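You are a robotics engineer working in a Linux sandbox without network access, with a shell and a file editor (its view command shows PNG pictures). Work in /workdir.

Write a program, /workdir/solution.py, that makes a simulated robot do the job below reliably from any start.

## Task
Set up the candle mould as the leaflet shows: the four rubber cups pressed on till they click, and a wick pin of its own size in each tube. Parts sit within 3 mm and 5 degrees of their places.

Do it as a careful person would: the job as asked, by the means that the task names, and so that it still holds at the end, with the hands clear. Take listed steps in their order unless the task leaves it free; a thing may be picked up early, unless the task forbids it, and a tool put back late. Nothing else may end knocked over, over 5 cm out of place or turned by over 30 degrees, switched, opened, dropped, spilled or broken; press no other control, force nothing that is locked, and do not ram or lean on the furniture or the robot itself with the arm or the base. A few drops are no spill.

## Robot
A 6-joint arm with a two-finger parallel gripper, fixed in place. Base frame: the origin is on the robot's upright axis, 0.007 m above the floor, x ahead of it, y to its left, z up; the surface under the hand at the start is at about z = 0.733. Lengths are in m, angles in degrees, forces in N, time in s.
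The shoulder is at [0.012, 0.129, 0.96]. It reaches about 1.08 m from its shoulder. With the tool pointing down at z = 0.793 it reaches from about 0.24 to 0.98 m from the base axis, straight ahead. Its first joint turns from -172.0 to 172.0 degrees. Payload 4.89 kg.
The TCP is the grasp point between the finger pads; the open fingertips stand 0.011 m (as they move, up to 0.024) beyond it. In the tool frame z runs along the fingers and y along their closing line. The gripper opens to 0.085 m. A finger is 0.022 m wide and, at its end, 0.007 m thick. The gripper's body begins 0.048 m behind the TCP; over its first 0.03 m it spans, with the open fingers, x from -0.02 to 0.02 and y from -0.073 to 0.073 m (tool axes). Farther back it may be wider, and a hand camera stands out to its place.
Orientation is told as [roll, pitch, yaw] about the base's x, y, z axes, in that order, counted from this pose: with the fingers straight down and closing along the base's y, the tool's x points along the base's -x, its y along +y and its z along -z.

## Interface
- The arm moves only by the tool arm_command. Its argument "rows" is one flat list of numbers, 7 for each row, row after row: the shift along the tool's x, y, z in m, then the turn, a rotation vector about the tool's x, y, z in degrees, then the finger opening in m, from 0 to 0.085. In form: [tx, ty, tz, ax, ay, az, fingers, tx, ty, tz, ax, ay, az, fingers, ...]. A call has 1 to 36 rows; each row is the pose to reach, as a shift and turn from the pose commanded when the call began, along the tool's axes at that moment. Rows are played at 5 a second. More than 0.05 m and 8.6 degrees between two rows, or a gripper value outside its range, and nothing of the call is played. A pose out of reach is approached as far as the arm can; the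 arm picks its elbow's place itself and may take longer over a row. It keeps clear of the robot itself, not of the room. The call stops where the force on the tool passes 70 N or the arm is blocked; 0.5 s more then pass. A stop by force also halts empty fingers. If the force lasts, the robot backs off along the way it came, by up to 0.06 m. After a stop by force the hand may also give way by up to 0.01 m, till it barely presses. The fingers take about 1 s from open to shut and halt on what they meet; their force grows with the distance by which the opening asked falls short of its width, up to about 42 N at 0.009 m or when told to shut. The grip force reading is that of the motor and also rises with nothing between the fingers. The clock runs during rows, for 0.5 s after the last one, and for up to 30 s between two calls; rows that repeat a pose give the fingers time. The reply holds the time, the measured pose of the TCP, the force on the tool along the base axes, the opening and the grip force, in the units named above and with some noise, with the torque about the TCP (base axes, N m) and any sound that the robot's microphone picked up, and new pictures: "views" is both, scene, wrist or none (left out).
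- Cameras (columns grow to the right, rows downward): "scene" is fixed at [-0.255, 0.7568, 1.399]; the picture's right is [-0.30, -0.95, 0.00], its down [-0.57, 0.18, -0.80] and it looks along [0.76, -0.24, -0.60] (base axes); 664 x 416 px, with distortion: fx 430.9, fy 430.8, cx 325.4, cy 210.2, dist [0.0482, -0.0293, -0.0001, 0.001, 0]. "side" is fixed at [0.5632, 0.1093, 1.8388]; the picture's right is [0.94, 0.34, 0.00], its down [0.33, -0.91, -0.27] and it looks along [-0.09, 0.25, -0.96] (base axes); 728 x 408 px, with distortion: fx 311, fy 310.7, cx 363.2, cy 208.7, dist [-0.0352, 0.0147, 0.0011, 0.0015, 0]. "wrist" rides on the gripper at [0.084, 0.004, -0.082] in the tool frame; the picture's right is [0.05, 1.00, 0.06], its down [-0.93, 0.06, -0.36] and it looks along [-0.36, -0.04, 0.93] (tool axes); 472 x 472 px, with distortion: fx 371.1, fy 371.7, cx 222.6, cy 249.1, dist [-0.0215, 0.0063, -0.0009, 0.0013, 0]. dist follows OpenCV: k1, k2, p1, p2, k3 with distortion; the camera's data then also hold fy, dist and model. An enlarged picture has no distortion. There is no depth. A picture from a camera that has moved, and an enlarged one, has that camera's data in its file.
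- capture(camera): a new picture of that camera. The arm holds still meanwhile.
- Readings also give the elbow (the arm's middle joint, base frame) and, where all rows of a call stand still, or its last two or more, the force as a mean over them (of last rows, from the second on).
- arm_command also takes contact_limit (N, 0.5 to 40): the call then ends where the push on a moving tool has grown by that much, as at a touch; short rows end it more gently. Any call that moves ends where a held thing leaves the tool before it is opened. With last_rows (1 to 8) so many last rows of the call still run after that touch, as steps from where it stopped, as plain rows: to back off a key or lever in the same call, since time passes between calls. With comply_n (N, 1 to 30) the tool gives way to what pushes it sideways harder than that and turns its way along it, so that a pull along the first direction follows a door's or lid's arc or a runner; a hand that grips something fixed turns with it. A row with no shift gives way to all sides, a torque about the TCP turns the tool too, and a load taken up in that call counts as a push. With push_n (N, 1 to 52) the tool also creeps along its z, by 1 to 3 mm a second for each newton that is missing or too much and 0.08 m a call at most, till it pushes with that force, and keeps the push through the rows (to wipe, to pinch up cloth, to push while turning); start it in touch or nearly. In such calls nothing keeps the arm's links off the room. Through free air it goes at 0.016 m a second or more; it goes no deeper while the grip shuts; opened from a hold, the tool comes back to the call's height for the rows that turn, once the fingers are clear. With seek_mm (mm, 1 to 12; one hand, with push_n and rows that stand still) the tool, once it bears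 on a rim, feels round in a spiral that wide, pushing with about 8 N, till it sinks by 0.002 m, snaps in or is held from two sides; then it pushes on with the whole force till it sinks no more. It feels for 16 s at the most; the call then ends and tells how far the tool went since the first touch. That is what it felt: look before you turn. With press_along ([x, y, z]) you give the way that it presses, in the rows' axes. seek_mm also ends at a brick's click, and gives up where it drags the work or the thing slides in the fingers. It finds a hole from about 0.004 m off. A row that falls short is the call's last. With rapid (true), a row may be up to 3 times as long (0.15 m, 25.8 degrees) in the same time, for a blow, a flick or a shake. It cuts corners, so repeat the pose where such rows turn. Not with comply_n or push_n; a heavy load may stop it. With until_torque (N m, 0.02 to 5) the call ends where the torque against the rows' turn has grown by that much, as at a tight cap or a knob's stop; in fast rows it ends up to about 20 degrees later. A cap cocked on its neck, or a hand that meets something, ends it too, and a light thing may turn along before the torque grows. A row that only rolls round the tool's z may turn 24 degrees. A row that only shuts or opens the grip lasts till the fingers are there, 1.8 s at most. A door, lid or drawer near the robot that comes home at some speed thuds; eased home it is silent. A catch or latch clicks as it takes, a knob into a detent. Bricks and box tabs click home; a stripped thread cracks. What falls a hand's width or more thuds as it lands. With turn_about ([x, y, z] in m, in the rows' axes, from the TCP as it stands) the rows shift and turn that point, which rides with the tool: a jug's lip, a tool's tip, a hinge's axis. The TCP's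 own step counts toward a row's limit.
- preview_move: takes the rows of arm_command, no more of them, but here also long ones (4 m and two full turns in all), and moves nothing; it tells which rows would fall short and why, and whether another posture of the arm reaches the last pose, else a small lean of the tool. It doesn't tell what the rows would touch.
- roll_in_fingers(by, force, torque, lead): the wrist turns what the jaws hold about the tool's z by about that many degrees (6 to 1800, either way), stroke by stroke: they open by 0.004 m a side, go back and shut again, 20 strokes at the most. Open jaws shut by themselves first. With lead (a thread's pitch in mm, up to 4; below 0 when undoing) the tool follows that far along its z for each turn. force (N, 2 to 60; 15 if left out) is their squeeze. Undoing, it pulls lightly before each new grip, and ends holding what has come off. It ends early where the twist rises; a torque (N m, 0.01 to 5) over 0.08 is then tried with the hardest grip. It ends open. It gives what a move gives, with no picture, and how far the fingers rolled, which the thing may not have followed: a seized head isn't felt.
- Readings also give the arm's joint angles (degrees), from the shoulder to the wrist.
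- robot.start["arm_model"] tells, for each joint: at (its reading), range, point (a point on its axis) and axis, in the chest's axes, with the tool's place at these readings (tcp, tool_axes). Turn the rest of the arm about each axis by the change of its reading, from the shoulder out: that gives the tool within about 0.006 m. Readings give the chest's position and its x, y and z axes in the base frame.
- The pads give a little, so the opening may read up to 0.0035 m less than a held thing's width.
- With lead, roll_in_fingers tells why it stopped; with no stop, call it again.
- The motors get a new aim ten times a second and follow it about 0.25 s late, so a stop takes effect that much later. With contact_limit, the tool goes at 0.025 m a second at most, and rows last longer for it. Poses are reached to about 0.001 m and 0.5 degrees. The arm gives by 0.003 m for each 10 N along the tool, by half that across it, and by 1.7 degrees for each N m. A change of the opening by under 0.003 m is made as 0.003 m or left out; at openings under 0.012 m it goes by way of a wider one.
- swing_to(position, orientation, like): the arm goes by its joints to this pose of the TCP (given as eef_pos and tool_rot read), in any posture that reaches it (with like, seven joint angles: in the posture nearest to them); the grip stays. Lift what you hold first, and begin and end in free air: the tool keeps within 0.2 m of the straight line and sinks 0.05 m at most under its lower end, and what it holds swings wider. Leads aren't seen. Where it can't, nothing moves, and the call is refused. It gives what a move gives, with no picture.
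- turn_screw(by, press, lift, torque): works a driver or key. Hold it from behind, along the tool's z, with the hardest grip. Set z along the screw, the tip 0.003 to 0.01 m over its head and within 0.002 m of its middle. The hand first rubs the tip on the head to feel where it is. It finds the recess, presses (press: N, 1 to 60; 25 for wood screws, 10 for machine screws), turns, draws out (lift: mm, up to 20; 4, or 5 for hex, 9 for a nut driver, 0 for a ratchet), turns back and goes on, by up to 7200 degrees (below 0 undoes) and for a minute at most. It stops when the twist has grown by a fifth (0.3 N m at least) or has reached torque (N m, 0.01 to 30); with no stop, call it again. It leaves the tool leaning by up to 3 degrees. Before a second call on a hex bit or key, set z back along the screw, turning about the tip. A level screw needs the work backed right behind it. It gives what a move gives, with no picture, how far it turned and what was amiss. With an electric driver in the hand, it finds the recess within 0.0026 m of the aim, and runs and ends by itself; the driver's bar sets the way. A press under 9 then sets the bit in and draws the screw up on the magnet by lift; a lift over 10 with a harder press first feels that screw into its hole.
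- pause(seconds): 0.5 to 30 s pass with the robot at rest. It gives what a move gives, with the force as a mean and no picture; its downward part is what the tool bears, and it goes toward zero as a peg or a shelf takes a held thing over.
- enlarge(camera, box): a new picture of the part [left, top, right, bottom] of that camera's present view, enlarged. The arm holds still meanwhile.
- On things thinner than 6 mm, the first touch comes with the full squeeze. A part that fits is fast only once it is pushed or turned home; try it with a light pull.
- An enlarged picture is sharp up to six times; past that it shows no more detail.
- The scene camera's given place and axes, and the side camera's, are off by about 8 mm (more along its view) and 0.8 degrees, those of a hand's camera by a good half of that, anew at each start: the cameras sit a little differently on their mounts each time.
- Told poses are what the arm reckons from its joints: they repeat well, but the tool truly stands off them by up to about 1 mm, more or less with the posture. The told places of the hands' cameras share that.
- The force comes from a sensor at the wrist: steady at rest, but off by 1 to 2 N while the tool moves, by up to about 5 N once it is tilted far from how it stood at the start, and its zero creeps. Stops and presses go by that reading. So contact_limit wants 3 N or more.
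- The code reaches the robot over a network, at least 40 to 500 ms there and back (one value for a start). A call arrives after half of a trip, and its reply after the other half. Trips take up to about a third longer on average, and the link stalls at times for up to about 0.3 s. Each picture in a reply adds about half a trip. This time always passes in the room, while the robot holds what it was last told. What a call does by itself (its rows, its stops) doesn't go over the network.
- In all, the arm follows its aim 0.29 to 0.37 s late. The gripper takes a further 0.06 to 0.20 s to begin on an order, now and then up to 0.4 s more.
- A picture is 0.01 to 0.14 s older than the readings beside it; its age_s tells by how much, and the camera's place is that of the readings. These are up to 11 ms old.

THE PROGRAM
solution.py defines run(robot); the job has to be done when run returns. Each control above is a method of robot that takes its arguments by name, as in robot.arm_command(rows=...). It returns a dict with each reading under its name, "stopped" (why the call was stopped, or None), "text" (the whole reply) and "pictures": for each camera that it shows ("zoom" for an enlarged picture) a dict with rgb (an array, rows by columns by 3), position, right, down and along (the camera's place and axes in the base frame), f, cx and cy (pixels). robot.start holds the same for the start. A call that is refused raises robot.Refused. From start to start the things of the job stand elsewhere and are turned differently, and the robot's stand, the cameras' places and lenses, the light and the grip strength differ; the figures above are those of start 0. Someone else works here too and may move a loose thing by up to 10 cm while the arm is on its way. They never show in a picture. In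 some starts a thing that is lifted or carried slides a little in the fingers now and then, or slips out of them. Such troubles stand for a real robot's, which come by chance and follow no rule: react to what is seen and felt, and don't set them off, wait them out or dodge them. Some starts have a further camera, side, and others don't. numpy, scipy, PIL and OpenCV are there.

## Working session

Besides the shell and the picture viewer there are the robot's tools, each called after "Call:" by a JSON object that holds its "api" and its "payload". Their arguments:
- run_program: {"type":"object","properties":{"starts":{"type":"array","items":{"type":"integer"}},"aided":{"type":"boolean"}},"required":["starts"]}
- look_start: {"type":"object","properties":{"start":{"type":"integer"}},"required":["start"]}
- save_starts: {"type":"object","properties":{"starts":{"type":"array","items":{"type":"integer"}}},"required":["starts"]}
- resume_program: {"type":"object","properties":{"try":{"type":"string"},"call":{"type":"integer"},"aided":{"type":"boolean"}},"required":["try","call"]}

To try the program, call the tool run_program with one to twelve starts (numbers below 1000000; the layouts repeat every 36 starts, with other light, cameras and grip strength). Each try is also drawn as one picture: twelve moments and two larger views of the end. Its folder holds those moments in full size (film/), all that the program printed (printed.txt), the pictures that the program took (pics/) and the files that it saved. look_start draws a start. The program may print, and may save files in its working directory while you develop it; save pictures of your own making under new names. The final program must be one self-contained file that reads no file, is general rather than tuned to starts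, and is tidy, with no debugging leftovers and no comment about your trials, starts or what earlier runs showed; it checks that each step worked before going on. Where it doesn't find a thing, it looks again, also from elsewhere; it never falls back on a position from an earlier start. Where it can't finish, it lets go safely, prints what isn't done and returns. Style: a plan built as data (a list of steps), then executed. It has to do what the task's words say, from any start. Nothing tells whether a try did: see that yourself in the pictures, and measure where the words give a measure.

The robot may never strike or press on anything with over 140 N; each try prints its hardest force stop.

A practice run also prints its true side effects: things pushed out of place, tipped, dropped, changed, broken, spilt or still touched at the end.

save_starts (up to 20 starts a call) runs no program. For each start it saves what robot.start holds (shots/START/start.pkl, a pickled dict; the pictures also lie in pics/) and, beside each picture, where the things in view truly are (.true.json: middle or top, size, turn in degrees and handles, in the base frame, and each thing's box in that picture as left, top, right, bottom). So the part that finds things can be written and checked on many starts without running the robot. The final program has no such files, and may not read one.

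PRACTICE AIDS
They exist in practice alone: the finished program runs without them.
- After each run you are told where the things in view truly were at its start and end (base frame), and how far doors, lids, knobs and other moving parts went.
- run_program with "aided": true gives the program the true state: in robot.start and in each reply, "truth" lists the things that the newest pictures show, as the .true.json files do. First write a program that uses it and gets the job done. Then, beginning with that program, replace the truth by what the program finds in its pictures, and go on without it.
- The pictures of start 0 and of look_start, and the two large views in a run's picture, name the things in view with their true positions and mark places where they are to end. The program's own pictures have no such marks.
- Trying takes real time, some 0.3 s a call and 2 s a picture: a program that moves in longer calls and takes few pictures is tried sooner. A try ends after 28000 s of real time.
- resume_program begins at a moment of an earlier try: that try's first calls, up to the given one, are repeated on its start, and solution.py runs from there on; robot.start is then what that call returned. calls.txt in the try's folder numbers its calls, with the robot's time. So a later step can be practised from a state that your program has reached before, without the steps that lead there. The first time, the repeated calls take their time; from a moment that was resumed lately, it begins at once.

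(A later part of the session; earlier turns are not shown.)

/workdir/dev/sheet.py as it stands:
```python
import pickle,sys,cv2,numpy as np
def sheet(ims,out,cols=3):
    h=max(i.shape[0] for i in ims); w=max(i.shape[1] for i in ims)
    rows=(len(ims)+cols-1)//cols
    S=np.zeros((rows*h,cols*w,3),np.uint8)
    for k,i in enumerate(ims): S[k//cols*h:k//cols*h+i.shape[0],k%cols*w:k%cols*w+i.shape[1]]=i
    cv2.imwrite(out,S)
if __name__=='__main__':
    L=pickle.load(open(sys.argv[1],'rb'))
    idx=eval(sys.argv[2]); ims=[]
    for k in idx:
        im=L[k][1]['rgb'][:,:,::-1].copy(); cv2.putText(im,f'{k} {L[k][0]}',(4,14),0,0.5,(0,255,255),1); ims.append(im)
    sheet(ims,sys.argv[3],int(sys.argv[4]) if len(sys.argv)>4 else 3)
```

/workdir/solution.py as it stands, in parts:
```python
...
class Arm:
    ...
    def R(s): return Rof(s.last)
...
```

View /workdir/v/a.png

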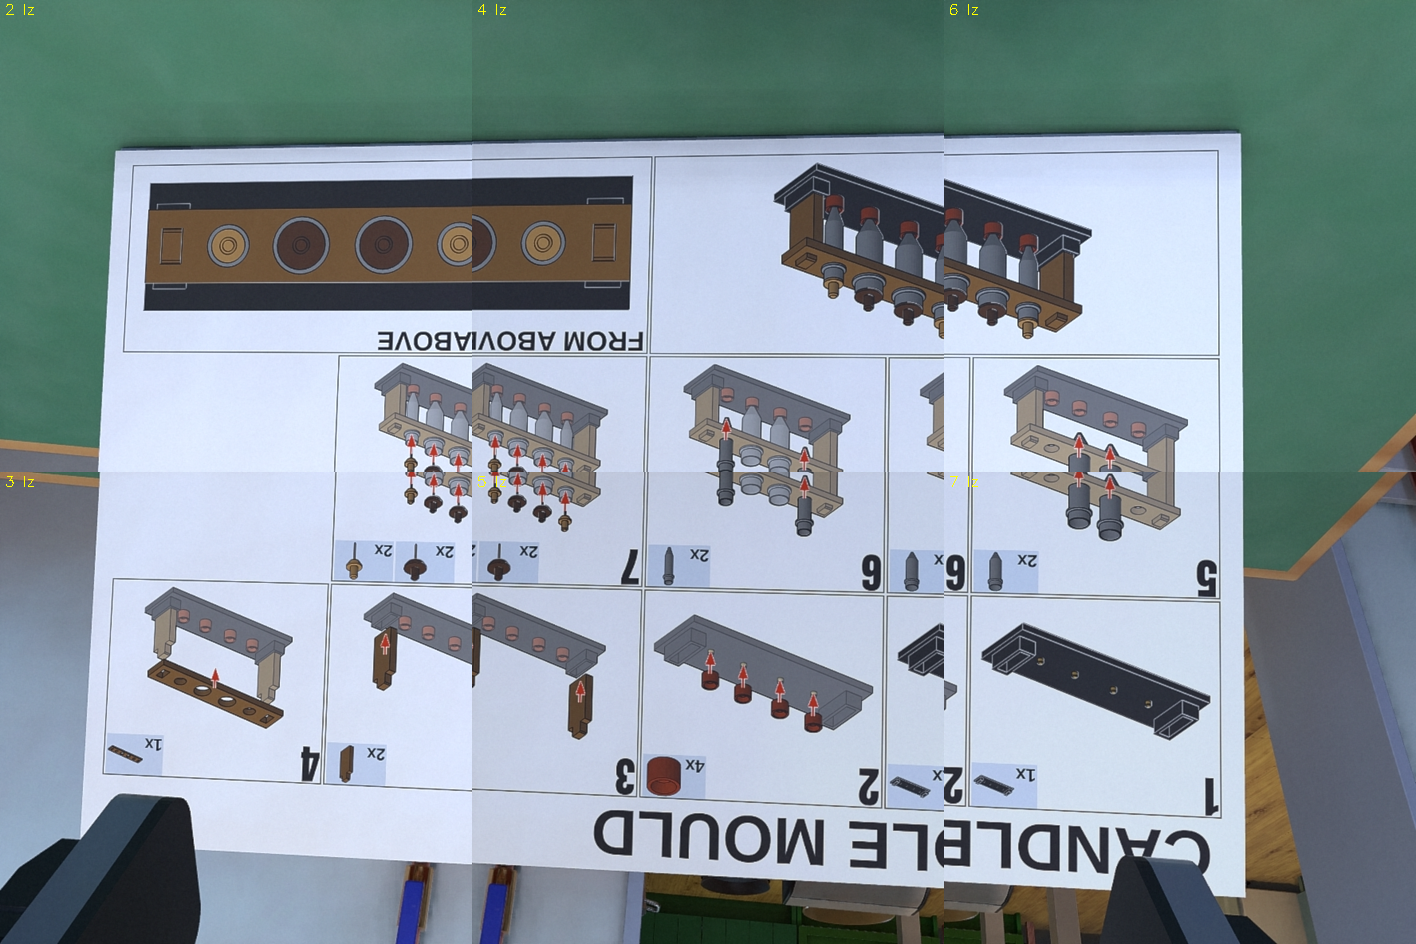

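View /workdir/v/b.png

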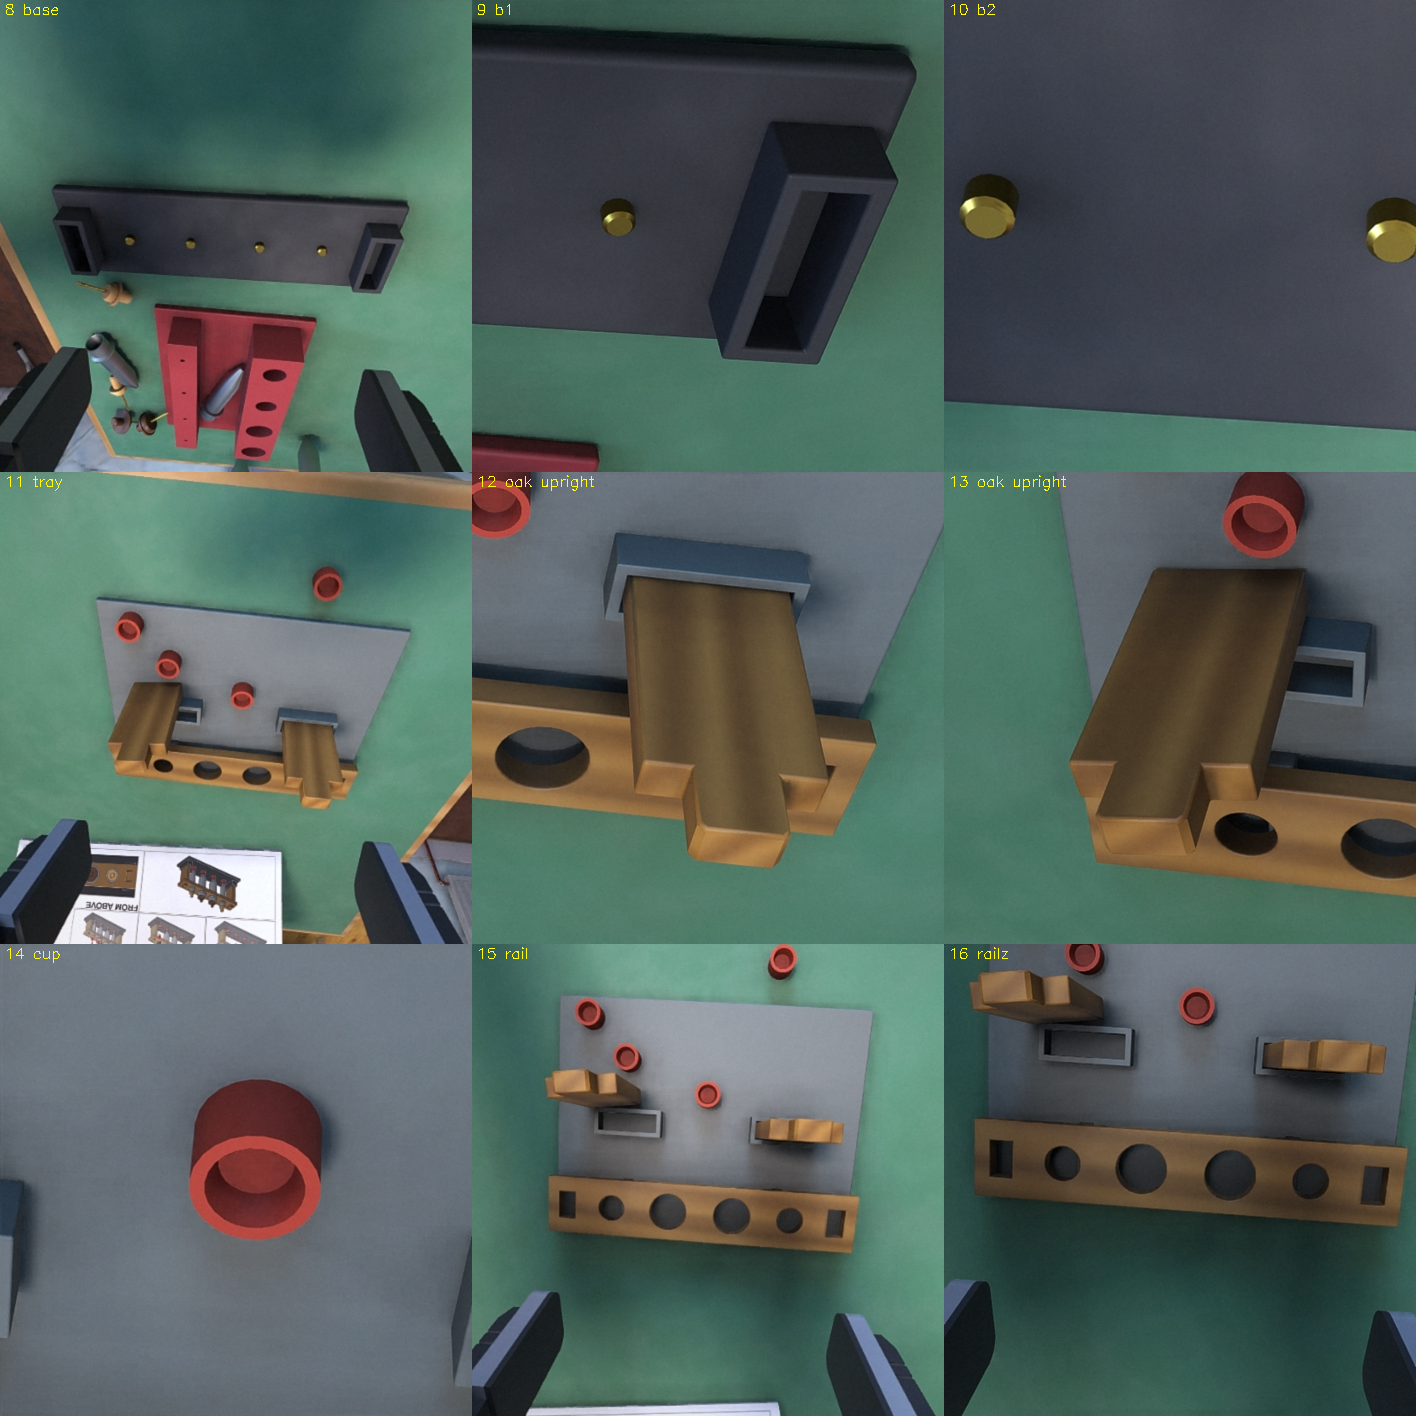

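View /workdir/v/c.png

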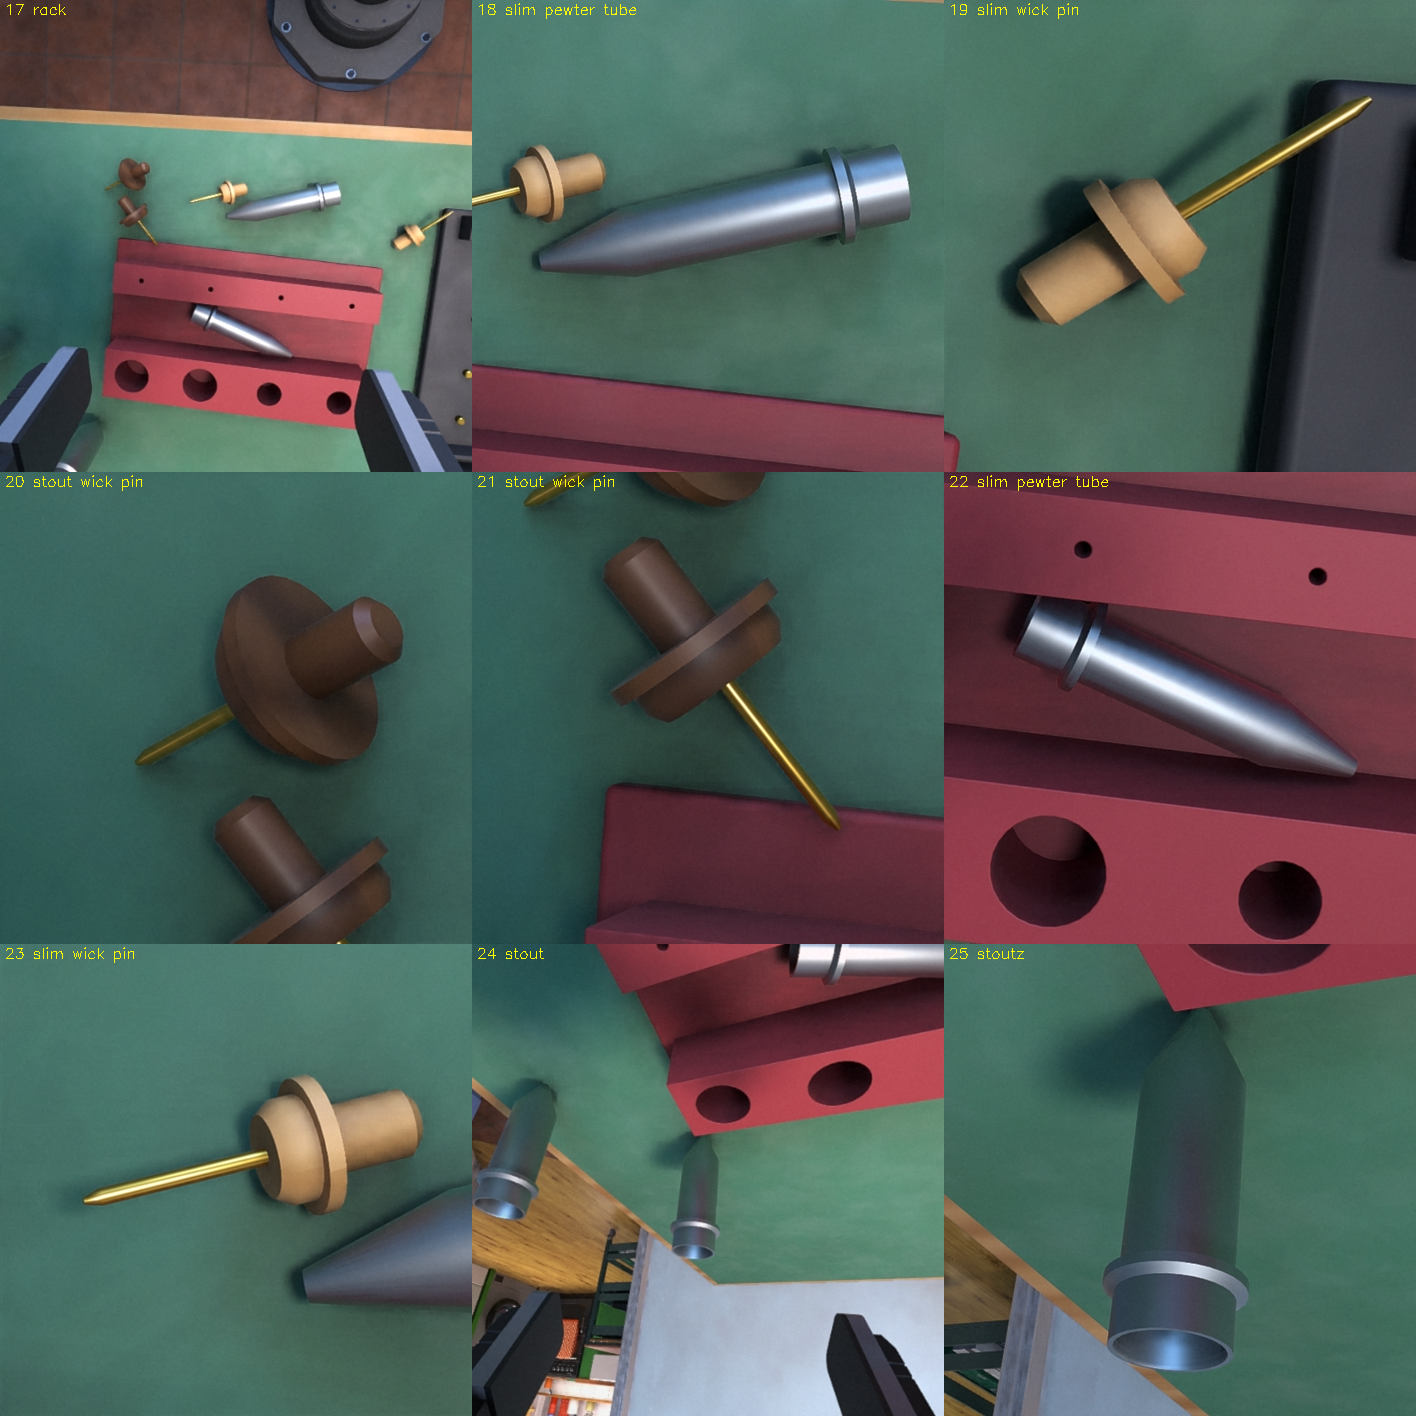

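```bash
cd /workdir; cat > dev/leaf.py <<'E'
import pickle,numpy as np,cv2,sys
sys.path.insert(0,'dev')
from sheet import sheet
# rectify each start's leaflet onto start 2's by SIFT
def get(s,c): return pickle.load(open(f'shots/{s}/start.pkl','rb'))['pictures'][c]['rgb']
L=pickle.load(open('runs/003_start0/log.pkl','rb'))
ims=[]
for s in range(36):
    best=None
    for c in ('scene',):
        im=get(s,c); hsv=cv2.cvtColor(cv2.GaussianBlur(im,(0,0),1),cv2.COLOR_RGB2HSV)
        g=((hsv[...,0]>45)&(hsv[...,0]<98)&(hsv[...,1]>35)).astype(np.uint8)
        n,lab,st,_=cv2.connectedComponentsWithStats(g); t=(lab==1+st[1:,4].argmax()).astype(np.uint8)
        t=cv2.dilate(t,np.ones((9,9)))
        mn=im.min(2); th=np.percentile(mn[t>0],99.5)*0.88
        n,lab,st,_=cv2.connectedComponentsWithStats((mn>th).astype(np.uint8))
        k=1+np.argmax([((lab==i)&(t>0)).sum() for i in range(1,n)])
        h=cv2.convexHull(cv2.findNonZero((lab==k).astype(np.uint8)))
        q=cv2.approxPolyN(h,4).reshape(4,2).astype(np.float32)
        c0=q.mean(0); q=q[np.argsort(np.arctan2(*(q-c0).T[::-1]))]
        i=q[:,1].argmin()
        d=pickle.load(open(f'shots/{s}/start.pkl','rb'))['pictures'][c]['position']
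        q=np.roll(q,-(i-1 if d[1]>0.2 else i),0)
        H=cv2.getPerspectiveTransform(q,np.float32([[0,0],[280,0],[280,200],[0,200]]))
        o=cv2.warpPerspective(im,H,(280,200),flags=cv2.INTER_CUBIC)[:,:,::-1].copy()
        cv2.putText(o,str(s),(240,20),0,0.6,(0,0,255),2); ims.append(o)
sheet(ims,'v/a.png',6)
E
python3 dev/leaf.py
cat > dev/kin.py <<'E'
import numpy as np, cv2, pickle, time
from scipy.spatial.transform import Rotation as Rot
X,Y,Z=np.eye(3)
def unit(v): return v/np.maximum(np.linalg.norm(v,axis=-1,keepdims=True),1e-12)
def turn(axis,deg): return Rot.from_rotvec(np.multiply.outer(np.radians(deg),axis)).as_matrix()
def pose(R,p):
    T=np.eye(4); T[:3,:3]=R; T[:3,3]=p; return T
class Kin:
    def __init__(s,start):
        m=start['arm_model']; P=np.array(m['point'])+start['chest position']; A=np.array(m['axis']); v=A[1]
        flat=lambda d: np.linalg.norm(d-(d@v)*v)
        s.o=np.array([P[0,0],P[0,1],P[1,2]]); s.a=flat(P[3]-P[1]); s.b=flat(P[4]-P[3]); s.lat=(P[6]-P[0])@v
        s.d5=abs((P[6]-P[5])@A[5]); s.L=(np.array(m['tcp'])+start['chest position']-P[5])@A[6]
    def ik(s,T):
        x,z,p=T[:3,0],T[:3,2],T[:3,3]
        W=p-s.L*z-s.o; j1=np.arctan2(W[1],W[0])-np.arcsin(s.lat/np.hypot(W[0],W[1]))
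        u=np.array([np.cos(j1),np.sin(j1),0]); v=np.cross(Z,u)
        j5=np.arccos(z@v); ph=np.arctan2(-z@u,-z[2]); e=u*np.cos(ph)-Z*np.sin(ph)
        j6=np.arctan2(-x@np.cross(z,e),-x@e)
        w=W-s.d5*e; r,h=w@u,w[2]; d=np.hypot(r,h)
        c=(d*d-s.a**2-s.b**2)/(2*s.a*s.b); j3=np.arccos(np.clip(c,-1,1))
        j2=np.arctan2(r,h)-np.arctan2(s.b*np.sin(j3),s.a+s.b*np.cos(j3))
        return np.degrees([j1,j2,j3,j2+j3-ph,j5,j6,ph])
    def ok(s,T):
        j=s.ik(T); return j[2]>14 and 25<j[4]<155 and abs(j[5])<171
    def fk(s,p,w):
        ph,j5,j6=w; d=p-s.o
        j1=np.degrees(np.arctan2(d[1],d[0])-np.arcsin((s.lat+s.L*np.cos(np.radians(j5)))/np.hypot(d[0],d[1])))
        return pose(turn(Z,j1)@turn(Y,ph)@turn(X,90-j5)@np.diag([-1.,1,-1])@turn(Z,j6),p)
    def path(s,A,B):
        a,b=s.ik(A)[[6,4,5]],s.ik(B)[[6,4,5]]
        for n in range(1,200):
            P=[s.fk(A[:3,3]+(B[:3,3]-A[:3,3])*t,a+(b-a)*t) for t in np.linspace(0,1,n+1)]
            if np.linalg.norm(B[:3,3]-A[:3,3])/n<0.048 and all(Rot.from_matrix(p[:3,:3].T@q[:3,:3]).magnitude()<np.radians(8.2) for p,q in zip(P,P[1:])): return P[1:]
class Arm:
    def __init__(s,robot):
        s.r=robot; s.last=robot.start; s.grip=0.085; s.log=[]; s.k=Kin(robot.start)
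        w=robot.start['pictures']['wrist']; s.w=w
        s.cam=np.linalg.inv(s.T)@pose(np.array([w['right'],w['down'],w['along']]).T,w['position'])
        s.truth=robot.start.get('truth')
    @property
    def T(s): return pose(Rot.from_euler('xyz',s.last['tool_rot'],degrees=True).as_matrix()@np.diag([-1.,1,-1]),s.last['eef_pos'])
    def rows(s,P,grip=None,**kw):
        if grip is not None: s.grip=grip
        for i in range(0,len(P),36):
            rows=[]
            for T in P[i:i+36]:
                D=np.linalg.inv(s.T if i==0 else P[i-1])@T
                rows+=[*D[:3,3],*Rot.from_matrix(D[:3,:3]).as_rotvec(degrees=True),s.grip]
            t=time.time()
            s.last=s.r.arm_command(rows=[float(x) for x in rows],**kw)
        D=np.linalg.inv(P[-1])@s.T
        print('move',len(P),kw,'err',np.round((s.T[:3,3]-P[-1][:3,3])*1000,1),np.round(Rot.from_matrix(D[:3,:3]).as_rotvec(degrees=True),2),'F',s.last['force'],s.last['grip_width'],s.last['stopped'],s.last['time_s'],'real %.1f'%(time.time()-t))
        return s.last
    def go(s,T,**kw): return s.rows(s.k.path(s.T,T),**kw)
    def shot(s,name,box):
        r=s.r.enlarge(camera='wrist',box=[int(b) for b in box]); pic=r['pictures']['zoom']
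        if r.get('truth'): s.truth=r['truth']
        s.log.append((name,pic,{k:v for k,v in r.items() if k!='pictures'},{k:v for k,v in s.last.items() if k!='pictures'}))
        return pic
    def zoom(s,name,c,size):
        d=(np.linalg.inv(s.T@s.cam)@[*c,1])[:3]; uv=d[:2]/d[2]*s.w['f']+[s.w['cx'],s.w['cy']]
        h=min(236,max(40,size/2/d[2]*s.w['f'])); uv=np.clip(uv,h,472-h)
        return s.shot(name,[*(uv-h),*(uv+h)])
    def settle(s): s.last=s.r.pause(seconds=0.5)
    def campose(s,c,d,dist,j6):
        z=-unit(np.array(d,float)); x=unit(np.cross(Y,z)); R=np.array([x,np.cross(z,x),z]).T
        C=[pose(R@turn(Z,a),c-z*dist)@np.linalg.inv(s.cam) for a in range(0,360,5)]
        C=[T for T in C if s.k.ok(T)]
        return min(C,key=lambda T:abs(s.k.ik(T)[5]-j6)) if C else None
    def save(s): pickle.dump(dict(log=s.log,start=s.r.start),open('log.pkl','wb'))
E
cat dev/kin.py > solution.py; cat >> solution.py <<'E'
def table_bearings(pic):
    hsv=cv2.cvtColor(cv2.GaussianBlur(pic['rgb'],(0,0),1.5),cv2.COLOR_RGB2HSV)
    g=((hsv[...,0]>45)&(hsv[...,0]<98)&(hsv[...,1]>30)).astype(np.uint8)
    g=cv2.morphologyEx(g,cv2.MORPH_OPEN,np.ones((5,5)))
    n,lab,st,_=cv2.connectedComponentsWithStats(g)
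    uv=np.argwhere(lab==1+st[1:,4].argmax())[::7,::-1].astype(float)
    K=np.array([[pic['f'],0,pic['cx']],[0,pic['fy'],pic['cy']],[0,0,1]])
    xy=cv2.undistortPoints(uv[:,None],K,pic['dist'])[:,0]
    d=xy[:,:1]*pic['right']+xy[:,1:]*pic['down']+pic['along']
    P=pic['position']+d*((0.74-pic['position'][2])/d[:,2:])
    P=P[np.hypot(P[:,0],P[:,1])<1.1]
    return np.percentile(np.degrees(np.arctan2(P[:,1],P[:,0])),[0.5,99.5])
def run(robot):
    A=Arm(robot); T=robot.start['truth']
    lo,hi=table_bearings(robot.start['pictures']['scene']); print('bearings',lo,hi,vars(A.k))
    for az in np.linspace(lo+8,hi-8,5):
        P=A.campose(turn(Z,az)@[0.82,0,0.74],Z,0.55,-170)
        A.go(P); a=A.T; A.settle(); print(np.round((A.T-P)[:3,3]*1000,1),A.k.ik(A.T).round(1),A.last['joint angles'])
        for x in (0,228):
            for y in (0,228): A.shot('survey',[x,y,x+244,y+244])
    b=[t for t in A.truth if 'base' in t['name']] or [t for t in T if 'base' in t['name']]
    c=np.array(b[0]['centre']); az=np.degrees(np.arctan2(c[1],c[0]))
    for tilt,bear,j6 in [(0,0,-165),(25,90,-90),(30,180,0),(25,-90,0),(15,180,90)]:
        P=A.campose(c,turn(Z,az+bear)@turn(Y,tilt)@Z,0.32,j6)
        print('cal',A.k.ik(P).round(),P[:3,3].round(3))
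        A.go(P); A.settle()
        for x in (0,228):
            for y in (0,228): A.shot('cal',[x,y,x+244,y+244])
    A.save()
E
```

```text
(no output)
```

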